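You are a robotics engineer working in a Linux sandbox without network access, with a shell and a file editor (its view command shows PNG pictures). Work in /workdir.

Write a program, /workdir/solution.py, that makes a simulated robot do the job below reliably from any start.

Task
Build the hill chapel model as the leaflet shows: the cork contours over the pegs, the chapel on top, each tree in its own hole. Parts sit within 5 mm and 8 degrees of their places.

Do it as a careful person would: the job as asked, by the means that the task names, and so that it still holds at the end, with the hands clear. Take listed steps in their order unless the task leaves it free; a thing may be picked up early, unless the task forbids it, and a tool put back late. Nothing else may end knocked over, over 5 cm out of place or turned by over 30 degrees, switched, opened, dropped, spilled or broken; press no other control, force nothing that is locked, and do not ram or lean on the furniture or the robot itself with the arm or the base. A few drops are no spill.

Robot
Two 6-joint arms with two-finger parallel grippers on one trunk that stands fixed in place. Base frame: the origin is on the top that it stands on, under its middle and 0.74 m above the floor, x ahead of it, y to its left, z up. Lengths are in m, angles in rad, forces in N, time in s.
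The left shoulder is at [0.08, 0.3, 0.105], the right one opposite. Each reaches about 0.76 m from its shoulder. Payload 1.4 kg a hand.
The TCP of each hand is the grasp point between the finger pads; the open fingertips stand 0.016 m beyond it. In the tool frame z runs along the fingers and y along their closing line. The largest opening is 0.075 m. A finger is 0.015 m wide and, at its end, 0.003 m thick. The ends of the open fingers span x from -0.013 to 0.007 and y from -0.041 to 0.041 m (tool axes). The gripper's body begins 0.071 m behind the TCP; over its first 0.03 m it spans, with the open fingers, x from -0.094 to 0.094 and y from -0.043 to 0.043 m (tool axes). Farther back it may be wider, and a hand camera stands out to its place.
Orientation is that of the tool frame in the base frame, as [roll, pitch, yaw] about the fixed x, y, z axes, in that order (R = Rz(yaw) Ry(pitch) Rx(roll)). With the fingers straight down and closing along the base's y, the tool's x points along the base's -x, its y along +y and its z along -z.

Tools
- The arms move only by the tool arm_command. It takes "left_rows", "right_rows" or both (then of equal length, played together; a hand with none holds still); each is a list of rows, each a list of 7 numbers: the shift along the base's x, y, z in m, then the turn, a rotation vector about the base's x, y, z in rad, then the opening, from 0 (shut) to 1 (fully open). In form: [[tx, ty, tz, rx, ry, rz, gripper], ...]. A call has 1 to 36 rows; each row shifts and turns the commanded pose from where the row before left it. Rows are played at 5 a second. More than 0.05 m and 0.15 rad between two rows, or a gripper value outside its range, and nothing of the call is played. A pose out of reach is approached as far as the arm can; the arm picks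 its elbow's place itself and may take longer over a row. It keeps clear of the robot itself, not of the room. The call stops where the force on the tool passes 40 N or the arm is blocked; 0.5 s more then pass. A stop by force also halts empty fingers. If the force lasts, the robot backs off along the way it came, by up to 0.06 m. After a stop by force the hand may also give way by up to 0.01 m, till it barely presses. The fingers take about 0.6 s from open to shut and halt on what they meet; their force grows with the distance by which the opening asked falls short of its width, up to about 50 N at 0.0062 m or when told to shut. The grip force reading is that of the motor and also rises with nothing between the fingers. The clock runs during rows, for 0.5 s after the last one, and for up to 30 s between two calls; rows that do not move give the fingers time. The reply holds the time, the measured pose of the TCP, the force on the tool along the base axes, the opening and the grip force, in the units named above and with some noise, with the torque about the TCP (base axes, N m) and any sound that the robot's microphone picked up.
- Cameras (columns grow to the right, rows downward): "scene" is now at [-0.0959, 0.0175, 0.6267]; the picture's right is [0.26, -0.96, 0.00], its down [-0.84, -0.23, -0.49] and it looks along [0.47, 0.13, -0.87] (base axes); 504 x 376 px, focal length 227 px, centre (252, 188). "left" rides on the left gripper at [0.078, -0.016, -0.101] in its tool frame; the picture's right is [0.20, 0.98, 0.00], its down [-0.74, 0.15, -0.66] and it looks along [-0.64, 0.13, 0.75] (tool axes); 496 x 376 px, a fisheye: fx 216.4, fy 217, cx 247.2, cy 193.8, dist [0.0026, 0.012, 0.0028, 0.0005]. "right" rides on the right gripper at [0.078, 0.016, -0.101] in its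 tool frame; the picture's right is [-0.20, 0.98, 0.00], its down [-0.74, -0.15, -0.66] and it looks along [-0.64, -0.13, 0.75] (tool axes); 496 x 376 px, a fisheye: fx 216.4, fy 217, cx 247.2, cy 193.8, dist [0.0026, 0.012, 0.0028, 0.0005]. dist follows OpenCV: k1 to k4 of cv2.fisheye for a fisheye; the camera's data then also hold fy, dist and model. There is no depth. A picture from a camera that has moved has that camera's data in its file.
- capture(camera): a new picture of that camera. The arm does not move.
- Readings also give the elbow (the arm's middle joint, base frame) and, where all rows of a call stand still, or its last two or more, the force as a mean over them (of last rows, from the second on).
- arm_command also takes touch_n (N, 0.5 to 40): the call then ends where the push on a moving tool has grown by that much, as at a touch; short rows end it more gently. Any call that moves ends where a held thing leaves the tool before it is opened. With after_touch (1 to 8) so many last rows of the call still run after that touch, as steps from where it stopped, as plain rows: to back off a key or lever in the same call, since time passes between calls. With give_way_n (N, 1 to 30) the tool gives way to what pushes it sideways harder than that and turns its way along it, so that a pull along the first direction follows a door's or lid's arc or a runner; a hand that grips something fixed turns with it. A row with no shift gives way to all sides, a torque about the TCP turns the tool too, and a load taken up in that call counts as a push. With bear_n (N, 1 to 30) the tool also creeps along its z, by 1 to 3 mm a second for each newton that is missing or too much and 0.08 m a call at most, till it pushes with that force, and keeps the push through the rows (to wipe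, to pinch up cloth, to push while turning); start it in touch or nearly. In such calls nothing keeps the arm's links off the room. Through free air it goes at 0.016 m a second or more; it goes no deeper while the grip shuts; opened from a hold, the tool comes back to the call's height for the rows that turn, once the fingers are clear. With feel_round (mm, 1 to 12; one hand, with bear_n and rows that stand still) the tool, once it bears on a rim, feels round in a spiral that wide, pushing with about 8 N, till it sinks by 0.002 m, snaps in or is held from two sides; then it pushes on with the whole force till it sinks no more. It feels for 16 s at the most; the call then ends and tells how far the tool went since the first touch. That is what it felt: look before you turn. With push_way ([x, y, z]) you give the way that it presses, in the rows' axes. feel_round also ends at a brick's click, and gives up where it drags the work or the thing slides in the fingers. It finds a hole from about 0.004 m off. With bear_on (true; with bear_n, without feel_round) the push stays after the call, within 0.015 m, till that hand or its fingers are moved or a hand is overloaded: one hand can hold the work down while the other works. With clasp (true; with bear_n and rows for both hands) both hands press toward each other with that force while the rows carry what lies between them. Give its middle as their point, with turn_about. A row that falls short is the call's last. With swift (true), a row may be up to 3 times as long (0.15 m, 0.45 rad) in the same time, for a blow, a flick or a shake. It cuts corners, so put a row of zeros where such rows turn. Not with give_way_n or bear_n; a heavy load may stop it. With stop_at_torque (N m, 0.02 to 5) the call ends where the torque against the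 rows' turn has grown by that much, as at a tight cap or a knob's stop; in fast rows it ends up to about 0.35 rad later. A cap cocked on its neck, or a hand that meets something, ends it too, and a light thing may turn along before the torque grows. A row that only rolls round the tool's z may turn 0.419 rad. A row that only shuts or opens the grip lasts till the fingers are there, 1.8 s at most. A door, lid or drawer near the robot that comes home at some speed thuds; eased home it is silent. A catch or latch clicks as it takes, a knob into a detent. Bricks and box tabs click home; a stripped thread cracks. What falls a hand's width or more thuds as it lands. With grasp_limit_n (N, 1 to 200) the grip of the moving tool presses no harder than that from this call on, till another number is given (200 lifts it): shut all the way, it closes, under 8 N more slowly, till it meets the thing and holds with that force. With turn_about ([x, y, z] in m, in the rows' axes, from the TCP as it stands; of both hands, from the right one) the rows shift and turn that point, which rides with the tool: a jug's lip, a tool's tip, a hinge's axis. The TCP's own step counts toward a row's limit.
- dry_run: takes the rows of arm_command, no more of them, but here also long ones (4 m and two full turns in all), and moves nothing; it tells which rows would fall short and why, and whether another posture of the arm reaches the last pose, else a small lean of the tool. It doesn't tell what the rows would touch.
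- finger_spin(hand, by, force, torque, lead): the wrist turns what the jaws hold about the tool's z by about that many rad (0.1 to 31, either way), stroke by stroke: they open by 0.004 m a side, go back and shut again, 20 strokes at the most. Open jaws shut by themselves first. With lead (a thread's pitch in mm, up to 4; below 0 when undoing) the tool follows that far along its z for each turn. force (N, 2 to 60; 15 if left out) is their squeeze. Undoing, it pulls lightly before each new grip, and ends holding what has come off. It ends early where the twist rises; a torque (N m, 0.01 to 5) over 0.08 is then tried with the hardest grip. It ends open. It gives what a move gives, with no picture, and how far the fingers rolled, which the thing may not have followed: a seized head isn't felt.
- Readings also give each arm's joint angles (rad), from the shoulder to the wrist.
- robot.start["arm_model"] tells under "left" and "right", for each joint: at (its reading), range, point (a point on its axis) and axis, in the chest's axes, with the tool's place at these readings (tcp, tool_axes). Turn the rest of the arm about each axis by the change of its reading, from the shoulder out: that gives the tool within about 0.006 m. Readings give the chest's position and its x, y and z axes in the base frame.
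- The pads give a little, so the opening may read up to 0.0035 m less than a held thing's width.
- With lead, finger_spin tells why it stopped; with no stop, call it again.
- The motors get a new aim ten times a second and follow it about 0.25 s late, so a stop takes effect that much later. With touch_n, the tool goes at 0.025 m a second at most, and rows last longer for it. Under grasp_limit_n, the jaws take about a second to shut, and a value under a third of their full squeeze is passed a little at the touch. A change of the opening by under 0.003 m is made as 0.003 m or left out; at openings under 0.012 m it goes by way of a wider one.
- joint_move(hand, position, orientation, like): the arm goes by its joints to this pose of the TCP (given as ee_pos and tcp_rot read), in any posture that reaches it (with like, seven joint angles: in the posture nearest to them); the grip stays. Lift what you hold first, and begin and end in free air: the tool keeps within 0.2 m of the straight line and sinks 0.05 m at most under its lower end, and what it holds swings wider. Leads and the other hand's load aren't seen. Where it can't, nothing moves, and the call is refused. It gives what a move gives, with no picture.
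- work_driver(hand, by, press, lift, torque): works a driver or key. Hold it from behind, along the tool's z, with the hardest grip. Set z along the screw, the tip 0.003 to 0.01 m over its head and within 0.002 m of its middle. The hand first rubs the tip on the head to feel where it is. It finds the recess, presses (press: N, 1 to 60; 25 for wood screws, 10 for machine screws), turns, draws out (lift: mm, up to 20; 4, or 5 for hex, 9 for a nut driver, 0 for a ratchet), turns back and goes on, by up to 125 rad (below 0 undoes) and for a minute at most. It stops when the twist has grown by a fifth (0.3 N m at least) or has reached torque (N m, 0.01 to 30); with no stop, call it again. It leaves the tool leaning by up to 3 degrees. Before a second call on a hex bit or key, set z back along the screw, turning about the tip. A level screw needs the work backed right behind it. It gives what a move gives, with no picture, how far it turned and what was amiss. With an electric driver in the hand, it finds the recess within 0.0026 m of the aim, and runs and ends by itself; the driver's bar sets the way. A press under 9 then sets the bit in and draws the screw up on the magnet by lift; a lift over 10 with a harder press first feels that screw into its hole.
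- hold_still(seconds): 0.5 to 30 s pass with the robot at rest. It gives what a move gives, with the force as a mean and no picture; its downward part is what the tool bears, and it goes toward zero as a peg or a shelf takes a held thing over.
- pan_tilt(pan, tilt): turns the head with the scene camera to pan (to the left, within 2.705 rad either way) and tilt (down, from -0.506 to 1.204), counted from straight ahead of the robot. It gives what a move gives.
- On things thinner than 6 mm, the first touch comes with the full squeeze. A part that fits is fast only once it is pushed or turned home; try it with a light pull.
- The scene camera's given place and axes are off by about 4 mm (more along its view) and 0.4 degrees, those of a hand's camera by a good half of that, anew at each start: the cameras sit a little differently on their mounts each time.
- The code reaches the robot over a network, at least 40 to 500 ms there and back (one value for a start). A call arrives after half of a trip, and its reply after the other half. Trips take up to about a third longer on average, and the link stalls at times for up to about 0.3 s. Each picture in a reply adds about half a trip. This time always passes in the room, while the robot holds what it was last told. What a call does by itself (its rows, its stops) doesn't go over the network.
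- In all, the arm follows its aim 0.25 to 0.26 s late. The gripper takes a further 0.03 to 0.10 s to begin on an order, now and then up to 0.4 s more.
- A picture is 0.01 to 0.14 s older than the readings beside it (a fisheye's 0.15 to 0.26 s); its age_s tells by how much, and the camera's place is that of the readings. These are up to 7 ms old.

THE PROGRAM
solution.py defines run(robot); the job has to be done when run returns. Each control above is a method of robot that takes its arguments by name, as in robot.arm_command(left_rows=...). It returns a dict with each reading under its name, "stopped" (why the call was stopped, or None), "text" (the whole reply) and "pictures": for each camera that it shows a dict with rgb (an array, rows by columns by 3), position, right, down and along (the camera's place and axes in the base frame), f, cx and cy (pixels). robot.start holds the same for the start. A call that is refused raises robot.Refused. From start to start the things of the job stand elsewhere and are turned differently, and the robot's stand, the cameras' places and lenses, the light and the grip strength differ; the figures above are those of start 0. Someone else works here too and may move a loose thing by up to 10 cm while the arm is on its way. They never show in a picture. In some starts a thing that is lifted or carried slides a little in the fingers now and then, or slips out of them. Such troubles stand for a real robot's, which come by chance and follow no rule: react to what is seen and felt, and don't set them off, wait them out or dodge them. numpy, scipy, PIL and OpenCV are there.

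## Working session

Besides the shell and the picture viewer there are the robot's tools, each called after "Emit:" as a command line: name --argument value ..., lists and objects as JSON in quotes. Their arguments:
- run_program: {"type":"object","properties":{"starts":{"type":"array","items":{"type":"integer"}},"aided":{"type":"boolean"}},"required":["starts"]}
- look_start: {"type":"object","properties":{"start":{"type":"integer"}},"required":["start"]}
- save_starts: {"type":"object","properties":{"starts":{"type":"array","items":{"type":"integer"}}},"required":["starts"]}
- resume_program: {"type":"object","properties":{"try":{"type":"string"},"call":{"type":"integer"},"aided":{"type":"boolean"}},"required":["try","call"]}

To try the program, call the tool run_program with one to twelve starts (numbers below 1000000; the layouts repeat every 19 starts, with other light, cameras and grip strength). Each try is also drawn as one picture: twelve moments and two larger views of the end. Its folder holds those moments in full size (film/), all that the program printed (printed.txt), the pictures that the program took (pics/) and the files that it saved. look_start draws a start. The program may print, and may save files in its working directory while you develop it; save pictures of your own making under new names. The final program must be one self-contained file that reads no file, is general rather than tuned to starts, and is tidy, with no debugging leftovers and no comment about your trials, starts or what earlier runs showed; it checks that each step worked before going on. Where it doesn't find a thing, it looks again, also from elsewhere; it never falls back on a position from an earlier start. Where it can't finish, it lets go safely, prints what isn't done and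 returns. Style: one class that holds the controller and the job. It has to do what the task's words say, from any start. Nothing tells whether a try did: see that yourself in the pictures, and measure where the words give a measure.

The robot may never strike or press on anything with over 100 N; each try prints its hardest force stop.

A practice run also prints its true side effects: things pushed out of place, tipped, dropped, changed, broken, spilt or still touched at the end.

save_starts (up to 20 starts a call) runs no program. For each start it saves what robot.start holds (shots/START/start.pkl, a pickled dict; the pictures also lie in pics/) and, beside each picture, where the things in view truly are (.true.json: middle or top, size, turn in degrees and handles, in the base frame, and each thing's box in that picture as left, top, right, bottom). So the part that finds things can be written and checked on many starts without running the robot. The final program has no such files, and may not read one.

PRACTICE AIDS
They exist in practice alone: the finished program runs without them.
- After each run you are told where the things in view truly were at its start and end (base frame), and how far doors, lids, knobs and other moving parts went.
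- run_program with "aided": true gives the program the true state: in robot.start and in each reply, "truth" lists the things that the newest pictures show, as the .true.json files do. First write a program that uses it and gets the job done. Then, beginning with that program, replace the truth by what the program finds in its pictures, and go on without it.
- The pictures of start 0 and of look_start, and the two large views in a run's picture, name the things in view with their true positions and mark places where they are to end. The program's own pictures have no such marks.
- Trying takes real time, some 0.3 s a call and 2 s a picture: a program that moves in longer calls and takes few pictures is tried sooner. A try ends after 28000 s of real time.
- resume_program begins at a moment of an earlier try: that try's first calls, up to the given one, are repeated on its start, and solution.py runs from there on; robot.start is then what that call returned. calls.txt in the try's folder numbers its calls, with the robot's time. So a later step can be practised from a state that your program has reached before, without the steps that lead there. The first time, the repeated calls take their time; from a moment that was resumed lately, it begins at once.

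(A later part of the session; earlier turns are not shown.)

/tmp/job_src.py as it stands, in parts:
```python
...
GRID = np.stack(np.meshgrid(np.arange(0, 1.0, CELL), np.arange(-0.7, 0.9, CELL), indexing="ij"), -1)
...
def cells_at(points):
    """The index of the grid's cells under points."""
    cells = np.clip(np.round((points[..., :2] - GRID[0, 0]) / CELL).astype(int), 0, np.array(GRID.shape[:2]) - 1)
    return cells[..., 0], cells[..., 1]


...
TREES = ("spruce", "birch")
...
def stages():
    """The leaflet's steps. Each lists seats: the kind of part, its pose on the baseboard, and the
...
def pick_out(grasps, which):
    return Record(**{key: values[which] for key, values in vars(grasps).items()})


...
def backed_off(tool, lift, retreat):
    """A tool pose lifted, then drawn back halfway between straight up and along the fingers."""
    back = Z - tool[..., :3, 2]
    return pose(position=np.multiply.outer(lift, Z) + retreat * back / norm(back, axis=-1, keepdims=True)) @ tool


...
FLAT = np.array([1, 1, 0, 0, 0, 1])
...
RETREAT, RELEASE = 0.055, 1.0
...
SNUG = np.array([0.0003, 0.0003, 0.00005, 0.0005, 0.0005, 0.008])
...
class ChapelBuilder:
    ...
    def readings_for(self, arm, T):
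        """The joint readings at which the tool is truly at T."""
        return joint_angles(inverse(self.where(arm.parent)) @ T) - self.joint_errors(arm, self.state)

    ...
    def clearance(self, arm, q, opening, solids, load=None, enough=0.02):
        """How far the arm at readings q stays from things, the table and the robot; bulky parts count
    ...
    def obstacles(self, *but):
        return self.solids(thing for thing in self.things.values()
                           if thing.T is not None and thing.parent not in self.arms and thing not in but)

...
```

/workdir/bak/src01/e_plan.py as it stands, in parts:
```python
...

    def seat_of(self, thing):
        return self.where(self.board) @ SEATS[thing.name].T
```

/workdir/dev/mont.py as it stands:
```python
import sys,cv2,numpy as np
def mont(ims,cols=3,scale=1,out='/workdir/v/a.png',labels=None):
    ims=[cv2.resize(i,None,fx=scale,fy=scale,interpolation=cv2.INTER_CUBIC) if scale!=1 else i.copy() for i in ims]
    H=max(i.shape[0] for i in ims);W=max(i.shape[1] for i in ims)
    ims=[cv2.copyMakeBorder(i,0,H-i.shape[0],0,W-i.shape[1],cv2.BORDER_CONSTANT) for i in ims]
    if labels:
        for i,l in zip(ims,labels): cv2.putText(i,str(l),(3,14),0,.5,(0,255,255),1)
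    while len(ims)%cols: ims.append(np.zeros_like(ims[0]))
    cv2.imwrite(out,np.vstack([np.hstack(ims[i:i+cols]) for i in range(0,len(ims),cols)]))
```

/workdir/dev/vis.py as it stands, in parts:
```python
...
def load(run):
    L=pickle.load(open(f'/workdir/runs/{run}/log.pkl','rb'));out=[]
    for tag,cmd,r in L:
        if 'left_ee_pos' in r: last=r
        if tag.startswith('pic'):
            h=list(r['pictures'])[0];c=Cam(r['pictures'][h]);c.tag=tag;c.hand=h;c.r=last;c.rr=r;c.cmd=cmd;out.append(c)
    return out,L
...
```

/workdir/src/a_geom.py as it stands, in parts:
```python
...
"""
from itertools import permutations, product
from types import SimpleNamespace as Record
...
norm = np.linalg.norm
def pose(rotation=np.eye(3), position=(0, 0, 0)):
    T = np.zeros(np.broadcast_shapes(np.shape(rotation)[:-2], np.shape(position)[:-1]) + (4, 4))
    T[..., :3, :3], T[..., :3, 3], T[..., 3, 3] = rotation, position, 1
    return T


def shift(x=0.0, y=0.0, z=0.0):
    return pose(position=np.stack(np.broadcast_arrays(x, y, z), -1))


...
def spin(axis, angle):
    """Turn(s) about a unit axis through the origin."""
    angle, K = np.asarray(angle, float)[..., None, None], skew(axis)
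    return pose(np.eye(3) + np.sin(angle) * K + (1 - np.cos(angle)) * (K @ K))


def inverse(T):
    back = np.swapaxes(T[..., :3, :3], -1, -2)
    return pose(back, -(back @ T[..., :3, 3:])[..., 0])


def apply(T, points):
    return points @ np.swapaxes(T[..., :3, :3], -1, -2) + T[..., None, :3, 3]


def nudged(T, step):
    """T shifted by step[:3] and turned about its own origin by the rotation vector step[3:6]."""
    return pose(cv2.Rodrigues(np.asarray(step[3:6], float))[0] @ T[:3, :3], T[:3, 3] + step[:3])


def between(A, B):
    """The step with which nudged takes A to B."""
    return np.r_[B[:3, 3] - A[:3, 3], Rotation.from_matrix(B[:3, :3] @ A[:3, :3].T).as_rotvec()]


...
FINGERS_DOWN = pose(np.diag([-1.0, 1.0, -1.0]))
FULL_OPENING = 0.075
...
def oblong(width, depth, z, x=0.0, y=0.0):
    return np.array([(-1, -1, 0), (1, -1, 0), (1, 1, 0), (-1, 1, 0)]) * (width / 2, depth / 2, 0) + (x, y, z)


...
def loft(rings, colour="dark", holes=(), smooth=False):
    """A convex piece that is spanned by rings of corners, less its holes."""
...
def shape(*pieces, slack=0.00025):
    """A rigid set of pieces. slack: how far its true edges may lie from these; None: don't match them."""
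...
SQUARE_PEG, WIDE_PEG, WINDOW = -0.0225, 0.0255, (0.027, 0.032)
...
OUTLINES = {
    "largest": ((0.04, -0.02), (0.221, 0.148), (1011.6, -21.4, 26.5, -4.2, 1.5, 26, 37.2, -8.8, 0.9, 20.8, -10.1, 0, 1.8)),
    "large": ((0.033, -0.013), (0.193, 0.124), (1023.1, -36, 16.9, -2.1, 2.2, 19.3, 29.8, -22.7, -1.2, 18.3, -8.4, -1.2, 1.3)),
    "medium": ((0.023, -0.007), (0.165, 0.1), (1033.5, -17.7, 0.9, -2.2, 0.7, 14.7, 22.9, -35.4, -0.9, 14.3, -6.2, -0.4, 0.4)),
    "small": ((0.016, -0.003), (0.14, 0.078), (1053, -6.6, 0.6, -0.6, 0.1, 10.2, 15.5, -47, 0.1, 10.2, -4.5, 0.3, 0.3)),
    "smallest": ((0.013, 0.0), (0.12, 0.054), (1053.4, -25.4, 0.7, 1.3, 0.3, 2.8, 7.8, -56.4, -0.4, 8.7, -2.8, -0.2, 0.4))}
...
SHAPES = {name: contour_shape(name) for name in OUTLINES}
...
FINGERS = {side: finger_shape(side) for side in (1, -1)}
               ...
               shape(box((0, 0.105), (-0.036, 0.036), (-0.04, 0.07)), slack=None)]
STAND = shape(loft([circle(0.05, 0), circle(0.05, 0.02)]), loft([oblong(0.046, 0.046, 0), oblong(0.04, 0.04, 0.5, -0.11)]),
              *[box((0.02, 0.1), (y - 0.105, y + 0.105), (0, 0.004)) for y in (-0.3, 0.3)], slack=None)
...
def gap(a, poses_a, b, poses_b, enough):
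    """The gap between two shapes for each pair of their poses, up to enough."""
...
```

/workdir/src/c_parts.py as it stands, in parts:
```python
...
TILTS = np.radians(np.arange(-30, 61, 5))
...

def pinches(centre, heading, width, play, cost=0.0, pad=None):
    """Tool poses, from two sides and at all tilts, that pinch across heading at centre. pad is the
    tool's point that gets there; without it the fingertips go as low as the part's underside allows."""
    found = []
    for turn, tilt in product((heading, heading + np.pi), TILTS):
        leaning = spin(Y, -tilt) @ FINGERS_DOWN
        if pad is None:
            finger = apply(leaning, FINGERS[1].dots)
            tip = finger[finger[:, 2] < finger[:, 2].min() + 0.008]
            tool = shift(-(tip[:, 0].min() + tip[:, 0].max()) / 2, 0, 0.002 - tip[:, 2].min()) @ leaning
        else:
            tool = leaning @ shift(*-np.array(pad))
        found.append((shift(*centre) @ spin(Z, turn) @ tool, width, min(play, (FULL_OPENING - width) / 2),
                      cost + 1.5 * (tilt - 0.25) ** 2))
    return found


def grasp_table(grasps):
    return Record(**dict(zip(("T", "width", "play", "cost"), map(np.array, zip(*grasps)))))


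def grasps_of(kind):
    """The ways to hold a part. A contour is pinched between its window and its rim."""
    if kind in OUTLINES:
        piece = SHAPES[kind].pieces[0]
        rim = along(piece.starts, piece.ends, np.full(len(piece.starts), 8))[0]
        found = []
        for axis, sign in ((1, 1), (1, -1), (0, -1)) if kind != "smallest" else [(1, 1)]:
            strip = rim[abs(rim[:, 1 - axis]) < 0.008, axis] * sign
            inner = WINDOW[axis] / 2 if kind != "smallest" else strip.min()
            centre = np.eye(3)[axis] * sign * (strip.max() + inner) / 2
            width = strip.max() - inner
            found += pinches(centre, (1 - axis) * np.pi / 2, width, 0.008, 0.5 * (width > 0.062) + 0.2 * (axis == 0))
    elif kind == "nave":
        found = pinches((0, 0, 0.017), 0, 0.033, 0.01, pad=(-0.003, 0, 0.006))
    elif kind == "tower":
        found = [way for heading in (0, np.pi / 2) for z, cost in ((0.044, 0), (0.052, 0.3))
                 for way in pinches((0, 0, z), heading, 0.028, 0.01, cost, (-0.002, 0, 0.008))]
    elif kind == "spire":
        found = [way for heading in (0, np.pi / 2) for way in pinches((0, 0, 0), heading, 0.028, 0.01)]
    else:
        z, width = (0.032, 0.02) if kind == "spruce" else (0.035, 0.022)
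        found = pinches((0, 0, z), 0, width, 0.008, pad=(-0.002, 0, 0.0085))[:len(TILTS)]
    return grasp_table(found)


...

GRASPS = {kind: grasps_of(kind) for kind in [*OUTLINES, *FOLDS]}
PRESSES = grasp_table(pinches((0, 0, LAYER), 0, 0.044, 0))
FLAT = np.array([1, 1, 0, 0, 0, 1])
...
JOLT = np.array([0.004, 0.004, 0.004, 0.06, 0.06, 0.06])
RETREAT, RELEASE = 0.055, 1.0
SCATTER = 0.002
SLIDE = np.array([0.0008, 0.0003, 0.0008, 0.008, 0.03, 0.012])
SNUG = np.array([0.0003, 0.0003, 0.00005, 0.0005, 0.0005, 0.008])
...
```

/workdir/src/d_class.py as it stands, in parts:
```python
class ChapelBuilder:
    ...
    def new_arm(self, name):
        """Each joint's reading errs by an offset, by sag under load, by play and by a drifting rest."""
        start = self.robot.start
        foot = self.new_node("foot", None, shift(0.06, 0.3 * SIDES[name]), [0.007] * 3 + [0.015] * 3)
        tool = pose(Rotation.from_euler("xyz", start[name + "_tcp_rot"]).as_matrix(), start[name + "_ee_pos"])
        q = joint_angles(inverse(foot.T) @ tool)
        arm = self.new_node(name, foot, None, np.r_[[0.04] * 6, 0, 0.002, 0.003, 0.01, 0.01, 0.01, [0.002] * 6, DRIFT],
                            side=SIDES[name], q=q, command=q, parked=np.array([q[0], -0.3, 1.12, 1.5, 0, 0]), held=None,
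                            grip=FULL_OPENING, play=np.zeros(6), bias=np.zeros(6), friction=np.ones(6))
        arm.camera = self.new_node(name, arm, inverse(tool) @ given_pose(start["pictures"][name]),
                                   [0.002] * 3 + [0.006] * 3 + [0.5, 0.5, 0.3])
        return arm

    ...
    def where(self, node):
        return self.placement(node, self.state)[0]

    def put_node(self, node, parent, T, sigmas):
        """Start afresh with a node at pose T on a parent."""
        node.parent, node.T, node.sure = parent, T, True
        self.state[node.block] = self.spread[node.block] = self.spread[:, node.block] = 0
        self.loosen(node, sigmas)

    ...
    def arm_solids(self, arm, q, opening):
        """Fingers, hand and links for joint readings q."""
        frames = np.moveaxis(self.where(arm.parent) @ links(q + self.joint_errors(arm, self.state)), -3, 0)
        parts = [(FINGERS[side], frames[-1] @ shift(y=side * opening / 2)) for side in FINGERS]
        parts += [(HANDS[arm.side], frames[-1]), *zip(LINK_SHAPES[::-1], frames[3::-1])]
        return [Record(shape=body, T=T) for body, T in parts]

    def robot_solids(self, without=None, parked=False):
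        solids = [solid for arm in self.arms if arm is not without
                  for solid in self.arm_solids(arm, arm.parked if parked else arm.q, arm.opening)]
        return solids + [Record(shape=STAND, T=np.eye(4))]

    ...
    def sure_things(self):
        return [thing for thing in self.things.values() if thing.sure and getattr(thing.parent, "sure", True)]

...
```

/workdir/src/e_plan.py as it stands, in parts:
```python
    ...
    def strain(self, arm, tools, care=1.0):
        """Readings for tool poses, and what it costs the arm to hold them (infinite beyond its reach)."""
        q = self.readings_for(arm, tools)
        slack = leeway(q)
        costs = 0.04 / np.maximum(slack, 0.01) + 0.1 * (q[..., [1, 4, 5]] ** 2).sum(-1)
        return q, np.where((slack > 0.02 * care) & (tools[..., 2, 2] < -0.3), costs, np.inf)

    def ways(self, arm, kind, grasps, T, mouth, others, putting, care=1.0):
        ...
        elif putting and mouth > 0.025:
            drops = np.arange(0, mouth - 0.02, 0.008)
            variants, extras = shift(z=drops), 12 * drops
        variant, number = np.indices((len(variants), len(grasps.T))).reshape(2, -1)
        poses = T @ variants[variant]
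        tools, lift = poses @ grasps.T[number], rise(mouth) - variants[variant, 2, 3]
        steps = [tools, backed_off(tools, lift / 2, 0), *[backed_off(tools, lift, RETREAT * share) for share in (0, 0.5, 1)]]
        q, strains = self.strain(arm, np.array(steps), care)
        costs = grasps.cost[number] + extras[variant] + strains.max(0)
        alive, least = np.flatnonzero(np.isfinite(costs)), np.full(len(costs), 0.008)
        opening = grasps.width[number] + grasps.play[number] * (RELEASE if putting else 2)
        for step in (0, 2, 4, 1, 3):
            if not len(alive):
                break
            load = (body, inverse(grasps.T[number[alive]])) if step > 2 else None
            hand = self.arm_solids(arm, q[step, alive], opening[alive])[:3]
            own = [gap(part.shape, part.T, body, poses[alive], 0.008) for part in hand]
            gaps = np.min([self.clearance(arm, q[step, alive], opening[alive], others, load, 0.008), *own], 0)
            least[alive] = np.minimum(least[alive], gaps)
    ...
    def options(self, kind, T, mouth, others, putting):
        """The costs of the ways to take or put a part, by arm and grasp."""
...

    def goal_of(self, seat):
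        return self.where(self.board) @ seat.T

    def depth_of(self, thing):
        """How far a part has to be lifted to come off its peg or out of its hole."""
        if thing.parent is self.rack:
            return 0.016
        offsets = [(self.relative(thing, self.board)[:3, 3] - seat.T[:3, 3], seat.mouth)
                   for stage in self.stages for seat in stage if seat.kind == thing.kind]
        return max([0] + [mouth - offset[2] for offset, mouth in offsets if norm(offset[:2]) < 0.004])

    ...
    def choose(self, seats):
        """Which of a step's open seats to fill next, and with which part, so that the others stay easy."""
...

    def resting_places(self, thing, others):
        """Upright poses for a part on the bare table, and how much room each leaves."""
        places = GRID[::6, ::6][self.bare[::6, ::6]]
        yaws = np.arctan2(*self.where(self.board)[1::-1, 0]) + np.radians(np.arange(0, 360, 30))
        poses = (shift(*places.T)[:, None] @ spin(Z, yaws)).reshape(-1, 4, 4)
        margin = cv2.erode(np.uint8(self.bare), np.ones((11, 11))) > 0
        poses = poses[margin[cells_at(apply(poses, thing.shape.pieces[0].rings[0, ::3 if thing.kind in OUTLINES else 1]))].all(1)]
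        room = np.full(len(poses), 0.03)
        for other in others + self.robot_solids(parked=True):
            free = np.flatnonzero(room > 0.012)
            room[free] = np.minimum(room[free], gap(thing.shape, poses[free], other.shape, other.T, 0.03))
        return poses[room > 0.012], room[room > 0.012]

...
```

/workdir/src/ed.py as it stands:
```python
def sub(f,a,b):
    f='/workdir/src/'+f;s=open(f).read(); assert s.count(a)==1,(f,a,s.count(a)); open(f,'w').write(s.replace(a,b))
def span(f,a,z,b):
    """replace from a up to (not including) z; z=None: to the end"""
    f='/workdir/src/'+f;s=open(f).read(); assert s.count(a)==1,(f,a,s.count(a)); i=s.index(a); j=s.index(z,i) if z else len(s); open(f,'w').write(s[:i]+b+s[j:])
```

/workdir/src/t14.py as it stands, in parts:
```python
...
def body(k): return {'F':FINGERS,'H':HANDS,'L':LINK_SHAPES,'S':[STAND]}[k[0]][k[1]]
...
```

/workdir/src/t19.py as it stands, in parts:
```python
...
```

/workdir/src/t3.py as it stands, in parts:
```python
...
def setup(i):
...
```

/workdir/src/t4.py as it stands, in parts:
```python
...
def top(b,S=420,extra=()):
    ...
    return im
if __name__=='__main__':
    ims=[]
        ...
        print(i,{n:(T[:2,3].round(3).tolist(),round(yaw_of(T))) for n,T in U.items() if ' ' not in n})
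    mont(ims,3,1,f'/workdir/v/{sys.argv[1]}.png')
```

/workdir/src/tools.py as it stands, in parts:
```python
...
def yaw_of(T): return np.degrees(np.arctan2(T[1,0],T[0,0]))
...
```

Emit:
run_program --starts '[0]' --aided true

```text
start 0: the program ran to its end; ended at 108 s after 522 calls; force stops 0; side effects: none; picture: runs/015_start0/film.png
truly, at the start (base frame, m): hill model baseboard middle [0.408, 0.264, 0.046], turned 41.0 degrees; largest cork contour middle [0.561, 0.481, 0.005], turned 46.0 degrees; large cork contour middle [0.155, 0.138, 0.005], turned 42.0 degrees; medium cork contour middle [0.255, -0.006, 0.005], turned 34.0 degrees; small cork contour middle [0.644, 0.345, 0.005], turned 53.0 degrees; smallest cork contour middle [0.308, -0.129, 0.005], turned 34.0 degrees; model chapel nave middle [0.481, 0.061, 0.022], turned 44.0 degrees; model chapel tower middle [0.572, 0.124, 0.033], turned 53.0 degrees; model chapel spire middle [0.632, 0.188, 0.025], turned 21.0 degrees; model spruce middle [0.418, 0.086, 0.036], turned 45.0 degrees; model spruce middle [0.484, 0.152, 0.036], turned 45.0 degrees; model spruce middle [0.518, 0.185, 0.036], turned 45.0 degrees; model birch middle [0.451, 0.119, 0.029], turned 45.0 degrees; model birch middle [0.551, 0.219, 0.029], turned 45.0 degrees; hill chapel leaflet middle [0.293, 0.569, 0.133], turned 31.0 degrees
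truly, at the end (base frame, m): hill model baseboard middle [0.408, 0.264, 0.046], turned 41.0 degrees; largest cork contour middle [0.561, 0.481, 0.005], turned 46.0 degrees; large cork contour middle [0.155, 0.138, 0.005], turned 42.0 degrees; medium cork contour middle [0.255, -0.006, 0.005], turned 34.0 degrees; small cork contour middle [0.644, 0.345, 0.005], turned 53.0 degrees; smallest cork contour middle [0.308, -0.129, 0.005], turned 34.0 degrees; model chapel nave middle [0.481, 0.061, 0.022], turned 44.0 degrees; model chapel tower middle [0.572, 0.124, 0.033], turned 53.0 degrees; model chapel spire middle [0.632, 0.188, 0.025], turned 21.0 degrees; model spruce middle [0.418, 0.086, 0.036], turned 45.0 degrees; model spruce middle [0.484, 0.152, 0.036], turned 45.0 degrees; model spruce middle [0.518, 0.185, 0.036], turned 45.0 degrees; model birch middle [0.451, 0.119, 0.029], turned 45.0 degrees; model birch middle [0.551, 0.219, 0.029], turned 45.0 degrees; hill chapel leaflet middle [0.293, 0.569, 0.133], turned 31.0 degrees
0.026513077005589848 left hand would fall short: row 1, 2 (row 1: joint 4 at its end (1 is at the shoulder); short by 0.398 m and 2.758 rad; another posture of the arm reaches the last pose)
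0.057215657062732114 every row is in reach
0.029102600539180203 left hand would fall short: row 1 (row 1: joint 4 at its end (1 is at the shoulder); short by 0.377 m and 0.628 rad; another posture of the arm reaches the last pose)
-0.01519703539329023 right hand would fall short: row 1, 2 (row 1: joint 4 at its end (1 is at the shoulder); short by 0.36 m and 0.506 rad; no clear posture reaches the last pose from here)
-0.012580591595171914 left hand would fall short: row 1, 2 (row 1: joint 4 at its end (1 is at the shoulder); short by 0.36 m and 1.815 rad; no clear posture reaches the last pose from here; it does with the tool turned by [-0.157, 0.209, 0.035] rad about the base axes)
0.05517548812563504 right hand would fall short: row 1 (row 1: joint 4 at its end (1 is at the shoulder); short by 0.324 m and 0.454 rad; another posture of the arm reaches the last pose)
```

```bash
cd /workdir/src; export OMP_NUM_THREADS=1; python3 - <<'E'
from tools import *
import re,collections
O=pickle.load(open('/workdir/runs/015_start0/probe.pkl','rb'))
C=collections.Counter(re.sub(r'-?\d+\.\d*','#',o[4])[:170].replace('left','').replace('right','') for o in O)
for k,v in C.most_common(14): print(v,k)
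def ok(t): return 'every row' in t or 'another posture' in t or ('row 1 (' in t and 'row 2' not in t and 'no clear' not in t)
for lo,hi,lab in((0,320,'stand'),(320,520,'own base')):
    g=np.array([o[3] for o in O[lo:hi]]);k=np.array([ok(o[4]) for o in O[lo:hi]])
    print(lab,[(round(a,3),int(k[(g>=a)&(g<a+.01)].sum()),int(((g>=a)&(g<a+.01)).sum())) for a in np.arange(-.02,.06,.01)])
for o in O:
    if not ok(o[4]) and o[3]>.012: print(o[0],o[1][:3,3].round(3),(o[2]*57.3).round(),round(o[3],3),o[4][20:130])
E
```

```text
133  hand would fall short: row 1, 2 (row 1: joint 4 at its end (1 is at the shoulder); short by # m and # rad; another posture of the arm reaches the last pose)
127 every row is in reach
103  hand would fall short: row 1 (row 1: joint 4 at its end (1 is at the shoulder); short by # m and # rad; another posture of the arm reaches the last pose)
45  hand would fall short: row 1, 2 (row 1: joint 4 at its end (1 is at the shoulder); short by # m and # rad; no clear posture reaches the last pose from here)
30  hand would fall short: row 1, 2 (row 1: joint 4 at its end (1 is at the shoulder); short by # m and # rad; no clear posture reaches the last pose from here; it does 
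29  hand would fall short: row 1, 2 (row 1: joint 4 at its end (1 is at the shoulder); short by # m and # rad; no clear posture reaches the last pose from here; it does
18  hand would fall short: row 2 (row 2: the arm would meet the robot's body; short by # m and # rad; no clear posture reaches the last pose from here; it does with the
14  hand would fall short: row 2 (row 2: the arm would meet the robot's body; short by # m and # rad; no clear posture reaches the last pose from here)
11  hand would fall short: row 2 (row 2: the arm would meet the robot's body; short by # m and # rad; no clear posture reaches the last pose from here; it does with the 
9  hand would fall short: row 1, 2 (row 1: the arm would meet the robot's body; short by # m and # rad; no clear posture reaches the last pose from here)
1  hand would fall short: row 1, 2 (row 1: the arm would meet the robot's body; short by # m and # rad; no clear posture reaches the last pose from here; it does with t
stand [(np.float64(-0.02), 0, 46), (np.float64(-0.01), 3, 45), (np.float64(0.0), 14, 41), (np.float64(0.01), 34, 48), (np.float64(0.02), 40, 40), (np.float64(0.03), 30, 32), (np.float64(0.04), 32, 32), (np.float64(0.05), 36, 36)]
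own base [(np.float64(-0.02), 0, 12), (np.float64(-0.01), 13, 21), (np.float64(0.0), 11, 16), (np.float64(0.01), 31, 32), (np.float64(0.02), 25, 25), (np.float64(0.03), 43, 43), (np.float64(0.04), 28, 28), (np.float64(0.05), 23, 23)]
left [0.089 0.059 0.012] [-83.  -6. 137.  34.  -5.  18.] 0.016  short: row 2 (row 2: the arm would meet the robot's body; short by 0.027 m and 0.0 rad; no clear posture reac
right [ 0.119 -0.049  0.012] [ 85.  19. 112.  59.  -5. -29.] 0.015 l short: row 2 (row 2: the arm would meet the robot's body; short by 0.054 m and 0.0 rad; no clear posture rea
left [ 0.064 -0.027  0.08 ] [-86.  -5. 122.  32. -11.  18.] 0.018  short: row 2 (row 2: the arm would meet the robot's body; short by 0.03 m and 0.0 rad; no clear posture reach
right [0.151 0.009 0.012] [ 90.  22. 110.  53. -18. -73.] 0.012 l short: row 2 (row 2: the arm would meet the robot's body; short by 0.051 m and 0.0 rad; no clear posture rea
left [0.097 0.04  0.012] [-82.   4. 126.  40.  -2.   9.] 0.013  short: row 2 (row 2: the arm would meet the robot's body; short by 0.018 m and 0.0 rad; no clear posture reac
left [ 0.118 -0.095  0.012] [-86.  53.  57.  81.   4.  21.] 0.034  short: row 1, 2 (row 1: joint 4 at its end (1 is at the shoulder); short by 0.105 m and 0.436 rad; no clear p
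right [0.107 0.032 0.012] [ 91.  47.  73.  82. -11. -25.] 0.016 l short: row 1, 2 (row 1: joint 4 at its end (1 is at the shoulder); short by 0.392 m and 1.937 rad; no clear 
left [ 0.138 -0.087  0.012] [-88.  39.  80.  66.   9.  61.] 0.037  short: row 2 (row 2: the arm would meet the robot's body; short by 0.006 m and 0.0 rad; no clear posture reac
right [0.064 0.072 0.012] [83. 52. 62. 84.  9. 26.] 0.016 l short: row 1, 2 (row 1: joint 4 at its end (1 is at the shoulder); short by 0.481 m and 1.396 rad; no clear 
left [0.082 0.032 0.08 ] [-86.  -3. 117.  54.  -6.  27.] 0.015  short: row 2 (row 2: the arm would meet the robot's body; short by 0.008 m and 0.0 rad; no clear posture reac
left [0.137 0.144 0.012] [-95.   8. 135.  57.  21.  45.] 0.017  short: row 1, 2 (row 1: joint 4 at its end (1 is at the shoulder); short by 0.15 m and 1.169 rad; no clear po
right [0.096 0.005 0.012] [ 77.   8. 123.  40.  25. -68.] 0.014 l short: row 2 (row 2: the arm would meet the robot's body; short by 0.013 m and 0.0 rad; no clear posture rea
left [0.058 0.134 0.08 ] [-88.   8. 114.  80.  -1.  -4.] 0.015  short: row 1, 2 (row 1: joint 4 at its end (1 is at the shoulder); short by 0.322 m and 1.745 rad; no clear p
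left [0.046 0.089 0.012] [-82.  -5. 136.  49.  -1. -72.] 0.013  short: row 1, 2 (row 1: joint 4 at its end (1 is at the shoulder); short by 0.365 m and 0.768 rad; no clear p
left [0.174 0.419 0.012] [ 82.  -7. 146.  51. -22. -63.] 0.016  short: row 2 (row 2: the arm would meet the robot's body; short by 0.021 m and 0.0 rad; no clear posture reac
```

```bash
cd /workdir/src; export OMP_NUM_THREADS=1; cat > /tmp/e2.py <<'E'
import sys;sys.path.insert(0,'/workdir/src')
from ed import *
sub('a_geom.py','loft([oblong(0.046, 0.046, 0), oblong(0.04, 0.04, 0.5, -0.11)])','loft([oblong(0.068, 0.068, 0), oblong(0.06, 0.06, 0.5, -0.11)])')
span('c_parts.py','def pinches(','def grasp_table','''def pinches(centre, heading, width, play, cost=0.0, pad=None, tilts=TILTS, roll=0.0):
    """Tool poses, from two sides and at all tilts, that pinch across heading at centre. pad is the
    tool's point that gets there; without it the fingertips go as low as the part's underside allows."""
    found = []
    for turn, tilt in product((heading, heading + np.pi), tilts):
        leaning = spin(Y, -tilt) @ FINGERS_DOWN @ spin(Z, roll)
        if pad is None:
            fingers = apply(leaning, np.vstack([finger.dots for finger in FINGERS.values()]))
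            tips = fingers[fingers[:, 2] < fingers[:, 2].min() + 0.008]
            tool = shift(*-(tips.min(0) + tips.max(0))[:2] / 2, 0.002 - tips[:, 2].min()) @ leaning
        else:
            tool = leaning @ shift(*-np.array(pad))
        found.append((shift(*centre) @ spin(Z, turn) @ tool, width, min(play, (FULL_OPENING - width) / 2),
                      cost + 1.5 * (tilt - 0.25) ** 2))
    return found


''')
span('c_parts.py','''        found = []
        for axis, sign in''','    elif kind == "tower"','''        places = [(1, 1, 0), (1, -1, 0), (0, -1, 0)] if kind != "smallest" else [(1, 1, 0), (1, 1, 0.02), (1, 1, 0.036)]
        found = []
        for axis, sign, aside in places:
            strip = rim[abs(rim[:, 1 - axis] - aside) < 0.008, axis] * sign
            inner = WINDOW[axis] / 2 if kind != "smallest" else strip.min()
            centre, width = np.eye(3)[axis] * sign * (strip.max() + inner) / 2 + aside * X, strip.max() - inner
            found += pinches(centre, (1 - axis) * np.pi / 2, width, 0.008, 0.5 * (width > 0.062) + 0.2 * (axis == 0) + 20 * aside)
    elif kind == "nave":
        found = [way for heading, width, cost in ((0, 0.033, 0), (np.pi / 2, 0.0636, 1))
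                 for way in pinches((0, 0, 0.017), heading, width, 0.01, cost, (-0.003, 0, 0.006))]
''')
sub('c_parts.py','''PRESSES = ''','''HOOKS = grasp_table([way for heading, roll in product(np.radians(range(0, 180, 20)), np.radians(range(-90, 91, 45)))
                     for way in pinches((0, 0, 0), heading, 0, 0, tilts=np.radians((10, 25, 35, 45, 52)), roll=roll)])
PRESSES = ''')
sub('c_parts.py','''GRASPS = {kind''','''def towed(body, T, headings, steps):
    """The poses of a contour at each TOW_STEP as a fingertip in its window drags it along each heading."""
    ways = spin(Z, headings)[:, :3, 0]
    local = ways @ T[:3, :3]
    contacts, middle = local / abs(local[:, :2] * 2 / WINDOW).max(1)[:, None], body.middle * (1, 1, 0)
    poses = [np.repeat(T[None], len(ways), 0)]
    for _ in range(steps):
        pivots = apply(poses[-1], contacts[:, None])[:, 0]
        levers = pivots - apply(poses[-1], middle[None])[:, 0]
        turns = TOW_STEP * np.cross(levers, ways)[:, 2] / (0.3 * body.radius ** 2 + (levers ** 2).sum(1))
        poses.append(pose(position=pivots + TOW_STEP * ways) @ spin(Z, turns) @ pose(position=-pivots) @ poses[-1])
    return np.stack(poses[1:], 1)


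GRASPS = {kind''')
sub('c_parts.py','RETREAT, RELEASE = 0.055, 1.0\n','RETREAT, RELEASE = 0.055, 1.0\nTOW_STEP, TOW_SLACK = 0.015, 0.007\n')
sub('e_plan.py','costs = 0.04 / np.maximum(slack, 0.01) + 0.1 * (q[..., [1, 4, 5]] ** 2).sum(-1)','costs = 0.04 / np.maximum(slack, 0.01) + 0.1 * (q[..., [1, 4, 5]] ** 2).sum(-1) + np.maximum(1.1 - q[..., 2], 0)')
E
python3 /tmp/e2.py; python3 t19.py 14 1 18 2
```

```text
14 largest inf/inf/inf/inf | large 0.6 | medium 0.9 | small inf/inf/inf/1.3 | smallest 2.2 | nave 0.4 | tower 0.4 | spire inf/inf/inf/0.9
1 largest inf/inf/inf/inf | large 0.7 | medium 1.0 | small 1.8 | smallest 0.9 | nave 0.4 | tower 0.3 | spire 1.0
18 largest 0.6 | large 0.9 | medium 0.6 | small 1.4 | smallest 0.6 | nave 0.6 | tower 1.0 | spire 1.2
2 largest 0.7 | large 0.8 | medium 0.6 | small 2.0 | smallest 0.6 | nave 0.7 | tower 0.5 | spire 1.0
```

```bash
cd /workdir/src; export OMP_NUM_THREADS=1; cat > /tmp/e3.py <<'E'
import sys;sys.path.insert(0,'/workdir/src')
from ed import *
sub('a_geom.py','from itertools import permutations, product','from itertools import permutations, product, takewhile')
sub('d_class.py','play=np.zeros(6), bias=np.zeros(6), friction=np.ones(6))','play=np.zeros(6), bias=np.zeros(6), friction=np.ones(6), fumbles=[])')
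sub('e_plan.py','''        costs = grasps.cost[number] + extras[variant] + strains.max(0)
''','''        costs = grasps.cost[number] + extras[variant] + strains.max(0)
        costs += sum(1.5 * np.exp(-(norm(q[0] - fumble, axis=1) / 0.3) ** 2) for fumble in arm.fumbles)
''')
sub('e_plan.py','''    def depth_of(self, thing):''','''    def seat_of(self, thing):
        return next(seat for stage in self.stages for seat in stage if seat.kind == thing.kind and not seat.part)

    def due_before(self, seat):
        """The parts that will be added to the model before a seat's turn comes."""
        earlier = takewhile(lambda stage: seat not in stage, self.stages)
        return [Record(shape=SHAPES[other.kind], T=self.goal_of(other)) for stage in earlier for other in stage if not other.part]

    def loose_parts(self):
        return [thing for thing in self.sure_things() if thing.kind in GRASPS and thing.parent is None]

    def depth_of(self, thing):''')
span('e_plan.py','    def resting_places',None,'''    def room_at(self, thing, poses, others):
        """How far a part at these poses would be from other things."""
        room = np.full(len(poses), 0.03)
        for other in others + self.robot_solids(parked=True):
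            free = np.flatnonzero(room > 0)
            room[free] = np.minimum(room[free], gap(thing.shape, poses[free], other.shape, other.T, 0.03))
        return room

    def resting_places(self, thing, others):
        """Upright poses for a part on the bare table, and how much room each leaves."""
        places = GRID[::6, ::6][self.bare[::6, ::6]]
        yaws = np.arctan2(*self.where(self.board)[1::-1, 0]) + np.radians(np.arange(0, 360, 30))
        poses = (shift(*places.T)[:, None] @ spin(Z, yaws)).reshape(-1, 4, 4)
        margin = cv2.erode(np.uint8(self.bare), np.ones((11, 11))) > 0
        poses = poses[margin[cells_at(apply(poses, thing.shape.pieces[0].rings[0, ::3 if thing.kind in OUTLINES else 1]))].all(1)]
        room = self.room_at(thing, poses, others)
        return poses[room > 0.012], room[room > 0.012]

    def ease(self, poses, grasps, costs):
        """A quick guess of the least cost of a part's poses, given costs by arm and grasp."""
        found = np.full(len(poses), np.inf)
        for arm, row in zip(self.arms, costs):
            some = np.argsort(row)[:min(np.isfinite(row).sum(), 24)]
            strains = self.strain(arm, poses[:, None] @ grasps.T[some], 4)[1]
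            found = np.minimum(found, (strains + row[some]).min(1, initial=np.inf))
        return found

    def relay(self, thing, seat, grasps, takes, others, waiting=()):
        """Where to set a part down, away from the things that wait for it, so that it can be taken anew
        and put on its seat: the cost of it all, that pose, and the cost by arm and grasp of getting it there."""
        later = others + self.due_before(seat)
        puts = self.options(thing.kind, self.goal_of(seat), seat.mouth, later, True)
        poses, room = self.resting_places(thing, later)
        guesses = self.ease(poses, grasps, takes) + self.ease(poses, GRASPS[thing.kind], puts) + 0.02 / room
        guesses += 2 * norm(poses[:, :3, 3] - self.where(thing)[:3, 3], axis=1)
        for other in waiting:
            guesses[norm(poses[:, :3, 3] - self.where(other)[:3, 3], axis=1) < 0.27] = np.inf
        best = (np.inf, None, takes + np.inf)
        for attempt in range(30):
            if not np.isfinite(guesses).any() or (attempt > 3 and best[1] is not None):
                break
            T = poses[guesses.argmin()]
            guesses[(norm(poses[:, :3, 3] - T[:3, 3], axis=1) < 0.04) & (poses[:, :3, 0] @ T[:3, 0] > 0.8)] = np.inf
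            there = takes + [self.ways(arm, thing.kind, grasps, T, 0, others, True)[0] for arm in self.arms]
            onward = puts + self.options(thing.kind, T, 0, later, False) if np.isfinite(there).any() else there
            if there.min() + onward.min() < best[0]:
                best = (there.min() + onward.min(), T, there)
        return best

    def plan_carry(self, thing, seat, others, waiting):
        """A move that takes a part to its seat, or to a spot on the table on its way; or None."""
        takes, grasps = self.options(thing.kind, self.where(thing), self.depth_of(thing), others, False), GRASPS[thing.kind]
        puts = self.options(thing.kind, self.goal_of(seat), seat.mouth, others, True)
        costs, spot = takes + puts + (np.inf if waiting else 0), None
        if thing.kind not in TREES and np.isfinite(takes.min() + puts.min()) and costs.min() > takes.min() + puts.min() + 2.5:
            cost, T, there = self.relay(thing, seat, grasps, takes, others, waiting)
            if cost < costs.min() + 1:
                costs, spot = there, T
        if np.isinf(costs.min()):
            return None
        number, grasp = np.unravel_index(costs.argmin(), costs.shape)
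        return Record(thing=thing, seat=seat, arm=self.arms[number], grasp=pick_out(grasps, [grasp]), spot=spot,
                      hardship=takes[number, grasp], tow=None)

    def tow_lines(self, arm, thing, starts, step, others):
        """The costs and the first and last hooks of clear ways to drag a contour by a step."""
        T = self.where(thing)
        ends = self.ways(arm, thing.kind, HOOKS, shift(*step) @ T, 0, others, False)[0]
        turns = 3 - np.einsum("aij,bij->ab", HOOKS.T[:, :3, :3], HOOKS.T[:, :3, :3])
        costs = starts[:, None] + ends + np.where(turns < 0.25, 3 * turns, np.inf)
        for first, last in np.c_[np.unravel_index(np.argsort(costs, None)[:min(np.isfinite(costs).sum(), 12)], costs.shape)]:
            line = between(T @ HOOKS.T[first], shift(*step) @ T @ HOOKS.T[last])
            q, strains = self.strain(arm, np.array([nudged(T @ HOOKS.T[first], share * line) for share in np.linspace(0, 1, 8)]))
            if np.isfinite(strains).all() and self.clearance(arm, q, 0, others, None, 0.002).min() > 0:
                yield costs[first, last], first, last

    def plan_tow(self, thing, others):
        """A move that drags a contour by its window to where it is easy to pinch; or None."""
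        if not thing.shape.pieces[0].holes or thing.kind == "smallest" or self.depth_of(thing):
            return None
        T, grasps, headings = self.where(thing), GRASPS[thing.kind], np.radians(np.arange(0, 360, 15))
        starts = [self.ways(arm, thing.kind, HOOKS, T, 0, others, False)[0] for arm in self.arms]
        poses = towed(thing.shape, T, headings, 12)
        lengths = np.tile(TOW_SLACK + TOW_STEP * np.arange(1, 13), len(headings))
        room = np.minimum.accumulate(self.room_at(thing, poses.reshape(-1, 4, 4), others).reshape(len(headings), -1), 1).ravel()
        poses = poses.reshape(-1, 4, 4)
        safe = (room > min(0.008, self.room_at(thing, T[None], others)[0])) & self.table[cells_at(apply(poses, thing.shape.corners))].all(1)
        extras = np.where(safe, 4 * lengths + 0.02 / np.maximum(room, 0.001), np.inf)
        guesses, best = extras + self.ease(poses, grasps, [grasps.cost] * 2), (np.inf, None)
        for index in np.argsort(guesses)[:min(np.isfinite(guesses).sum(), 60) * int(np.isfinite(starts).any())]:
            if guesses[index] + 0.5 > best[0]:
                break
            takes = [self.options(thing.kind, poses[index] @ spin(Z, turn), 0, others, False).min() for turn in (0, -0.15, 0.15)]
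            cost, step = extras[index] + np.minimum(takes, takes[0] + 3).mean(), lengths[index] * spin(Z, headings[index // 12])[:3, 0]
            for arm, row in zip(self.arms, starts):
                if cost + 2 * row.min() < best[0]:
                    more, first, last = next(self.tow_lines(arm, thing, row, step, others), (np.inf, 0, 0))
                    if cost + more < best[0]:
                        tow = Record(step=step, tool=inverse(T) @ shift(*step) @ T @ HOOKS.T[last], end=inverse(T) @ poses[index])
                        best = (cost + more, Record(thing=thing, arm=arm, grasp=pick_out(HOOKS, [first]), tow=tow))
        return best[1]

    def plan(self, thing, seat, waiting=()):
        """The next move that gets a part toward its seat, or out of the way of the things that wait
        for it; if other parts hinder that, the move of one of them. None if there is no such move."""
        here = self.where(thing)[:3, 3]
        near = sorted((other for other in self.loose_parts() if other is not thing and other not in waiting),
                      key=lambda other: norm(self.where(other)[:3, 3] - here))
        for count in range(min(len(near), 3) + 1):
            others = self.obstacles(thing, *near[:count])
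            move = self.plan_carry(thing, seat, others, waiting)
            if move is None or move.hardship > 4:
                move = self.plan_tow(thing, others) or move
            if move:
                return self.plan(near[count - 1], self.seat_of(near[count - 1]), [*waiting, thing]) if count else move
        return None

    def foresee(self):
        """A move that gets a chapel part out from where the hill would shut it in; or None."""
        fixed = self.obstacles(*self.loose_parts())
        for part in self.loose_parts():
            if part.kind in ("nave", "tower", "spire"):
                hill = self.due_before(self.seat_of(part))
                if hill and np.isinf(self.options(part.kind, self.where(part), 0, fixed + hill, False)).all():
                    return self.plan(part, self.seat_of(part), [self.board])
        return None
''')
E
python3 /tmp/e3.py
cat > t20.py <<'E'
from t4 import *
def full(b):
    m=b.bare.copy();pts=[np.argwhere(b.table)]
    for t in b.sure_things():
        flat=apply(b.where(t),t.shape.corners);pts.append(np.c_[cells_at(flat)])
    b.table=cv2.dilate(cv2.fillConvexPoly(np.zeros(m.shape,np.uint8),cv2.convexHull(np.int32(np.vstack(pts)[:,::-1])),1),np.ones((5,5)))>0
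    for t in b.sure_things():
        if t.kind in GRASPS:
            flat=apply(b.where(t),t.shape.corners);f=cv2.fillConvexPoly(np.zeros(m.shape,np.uint8),cv2.convexHull(np.int32(np.c_[cells_at(flat)[::-1]])),1);m|=b.table&(cv2.dilate(f,np.ones((9,9)))>0)
    b.bare=m
def through(b,ims,label):
    line=[]
    def do(m):
        t=m.thing;T=b.where(t)
        if m.tow:
            U=T@m.tow.end;q=b.readings_for(m.arm,np.array([T@m.grasp.T[0],T@m.tow.tool]));line.append('TOW %s %s %s turn %.0f q %s'%(t.name,m.arm.name,m.tow.step[:2].round(3),yaw_of(m.tow.end),(q*57.3).round().astype(int).tolist()))
            ex=[Record(shape=t.shape,T=U,col=(0,0,255))]+[Record(shape=s.shape,T=s.T,col=(255,0,0)) for k in q for s in b.arm_solids(m.arm,k,0)[:3]]
            im=top(b,extra=ex);cv2.putText(im,label,(5,20),0,.7,(0,0,255));ims.append(im);b.put_node(t,None,U,FLAT*.001)
        elif m.spot is not None: line.append('%s>%s(%.1f)'%(t.name,m.spot[:2,3].round(2),m.hardship));b.put_node(t,None,m.spot,FLAT*.001)
        else: b.put_node(t,b.board,m.seat.T,SNUG);m.seat.part=t
    for _ in range(3):
        m=b.foresee()
        if m: line.append('early');do(m)
    for st in b.stages[:-1]:
        for _ in st:
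            t,seat=b.choose([s for s in st if not s.part])
            for k in range(7):
                t0=time.time();m=b.plan(t,seat)
                if time.time()-t0>8: line.append('%.0fs'%(time.time()-t0))
                if m is None: line.append(t.name+' NOPLAN');break
                do(m)
                if seat.part: break
            b.put_node(t,b.board,seat.T,SNUG);seat.part=t
    return line
if __name__=='__main__':
  ims=[]
  for i in map(int,sys.argv[2:]):
    b,U=setup(i);full(b);t0=time.time()
    print(i,' | '.join(through(b,ims,str(i))),'%.0fs'%(time.time()-t0),flush=True)
  if ims: mont(ims,3,1,f'/workdir/v/{sys.argv[1]}.png')
E
(timeout 560 python3 t20.py c22 1 9 11 3 > /tmp/a.txt 2>&1 &  timeout 560 python3 t20.py c23 14 13 > /tmp/b.txt 2>&1; wait); cat /tmp/a.txt /tmp/b.txt
```

```text
1 spire>[0.34 0.07](1.0) | small>[0.22 0.16](1.8) | TOW largest right [-0.045 -0.166] turn 58 q [[23, 66, 48, 17, -21, 108], [5, 51, 65, 29, -6, 98]] | TOW largest right [-0.006 -0.021] turn 4 q [[3, 49, 71, 16, 6, 39], [1, 47, 74, 15, 8, 37]] | TOW largest right [-0.019 -0.011] turn 0 q [[5, 53, 58, 35, -4, 51], [3, 47, 68, 30, -4, 50]] | medium>[ 0.22 -0.08](1.0) | smallest>[ 0.26 -0.08](0.9) 32s
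9 TOW small left [-0.078  0.136] turn -40 q [[1, 54, 61, 31, 4, -96], [18, 48, 67, 41, -4, -81]] | smallest>[ 0.34 -0.03](0.6) 11s
11 12s | TOW small left [-0.069  0.069] turn -31 q [[6, 52, 59, 34, 0, -45], [15, 39, 83, 24, -5, -37]] 15s
3 smallest>[ 0.34 -0.05](0.6) 6s
14 early | spire>[0.26 0.14](0.9) | largest NOPLAN | medium>[ 0.22 -0.05](1.0) | tower>[0.34 0.04](0.4) | small>[0.36 0.14](1.4) | smallest>[ 0.19 -0.1 ](2.2) 21s
13 8s | TOW small left [-0.123  0.033] turn -14 q [[-2, 57, 56, 22, -2, 47], [2, 34, 91, 20, -3, 50]] | tower>[ 0.43 -0.  ](0.6) | spire>[0.38 0.02](1.3) 18s
```

```bash
cd /workdir/src; export OMP_NUM_THREADS=1; cat > /tmp/d1.py <<'E'
import sys;sys.path.insert(0,'/workdir/src')
from t20 import *
np.set_printoptions(precision=2)
b,U=setup(14);full(b);t=b.things['largest'];T=b.where(t);a=b.arms[1]
q,s=b.strain(a,T@HOOKS.T);print('strain ok',np.isfinite(s).sum())
for gone in ([],['spire'],['spire','small'],['spire','small','tower'],['baseboard','spire','small','tower'],['leaflet']):
    o=b.obstacles(t,*[b.things[n] for n in gone]);c=b.ways(a,'largest',HOOKS,T,0,o,False)[0];print(gone,np.isfinite(c).sum(),c.min(),(q[np.argsort(c)[:3]]*57.3).round())
ok=np.flatnonzero(np.isfinite(s));o=b.obstacles(t,b.things['spire'],b.things['small'])
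tools=T@HOOKS.T[ok]
for k,i in enumerate(ok):
    st=np.array([tools[k],backed_off(tools[k],.012,0),backed_off(tools[k],.012,RETREAT)]);qq,ss=b.strain(a,st);h=b.arm_solids(a,qq[:1],0)[:3]
    print((q[i]*57.3).round(),ss,b.clearance(a,qq,0,o,None,.008)*1e3,[round(gap(p.shape,p.T,t.shape,T[None],.008)[0]*1e3,1) for p in h])
print(b.room_at(t,T[None],b.obstacles(t)))
E
python3 /tmp/d1.py
```

```text
strain ok 4
[] 1 2.0983988971745053 [[ 20.  66.  48.  15. -15. 102.]
 [ 20.  79.  14.  95.   6. -51.]
 [ 18.  81.  14. 106.  15. -55.]]
['spire'] 1 2.0983988971745053 [[ 20.  66.  48.  15. -15. 102.]
 [ 20.  79.  14.  95.   6. -51.]
 [ 18.  81.  14. 106.  15. -55.]]
['spire', 'small'] 1 2.0983988971745053 [[ 20.  66.  48.  15. -15. 102.]
 [ 20.  79.  14.  95.   6. -51.]
 [ 18.  81.  14. 106.  15. -55.]]
['spire', 'small', 'tower'] 1 2.0983988971745053 [[ 20.  66.  48.  15. -15. 102.]
 [ 20.  79.  14.  95.   6. -51.]
 [ 18.  81.  14. 106.  15. -55.]]
['baseboard', 'spire', 'small', 'tower'] 1 2.0983988971745053 [[ 20.  66.  48.  15. -15. 102.]
 [ 20.  79.  14.  95.   6. -51.]
 [ 18.  81.  14. 106.  15. -55.]]
['leaflet'] 1 2.0983988971745053 [[ 20.  66.  48.  15. -15. 102.]
 [ 20.  79.  14.  95.   6. -51.]
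 [ 18.  81.  14. 106.  15. -55.]]
[ 20.  66.  48.  15. -15. 102.] [0.86 0.88 0.7 ] [2. 8. 8.] [np.float64(3.2), np.float64(1.5), np.float64(8.0)]
[ 23.  68.  45.  15.  -1. -89.] [0.81 0.84 0.57] [2. 8. 8.] [np.float64(0.5), np.float64(3.2), np.float64(7.6)]
[15. 69. 42. 16.  5. 86.] [0.87 0.91 0.61] [2. 8. 8.] [np.float64(3.8), np.float64(0.5), np.float64(7.2)]
[  18.   67.   47.   16.   18. -105.] [0.94 0.96 0.8 ] [2.   7.45 8.  ] [np.float64(0.5), np.float64(1.6), np.float64(4.9)]
[0.03]
```

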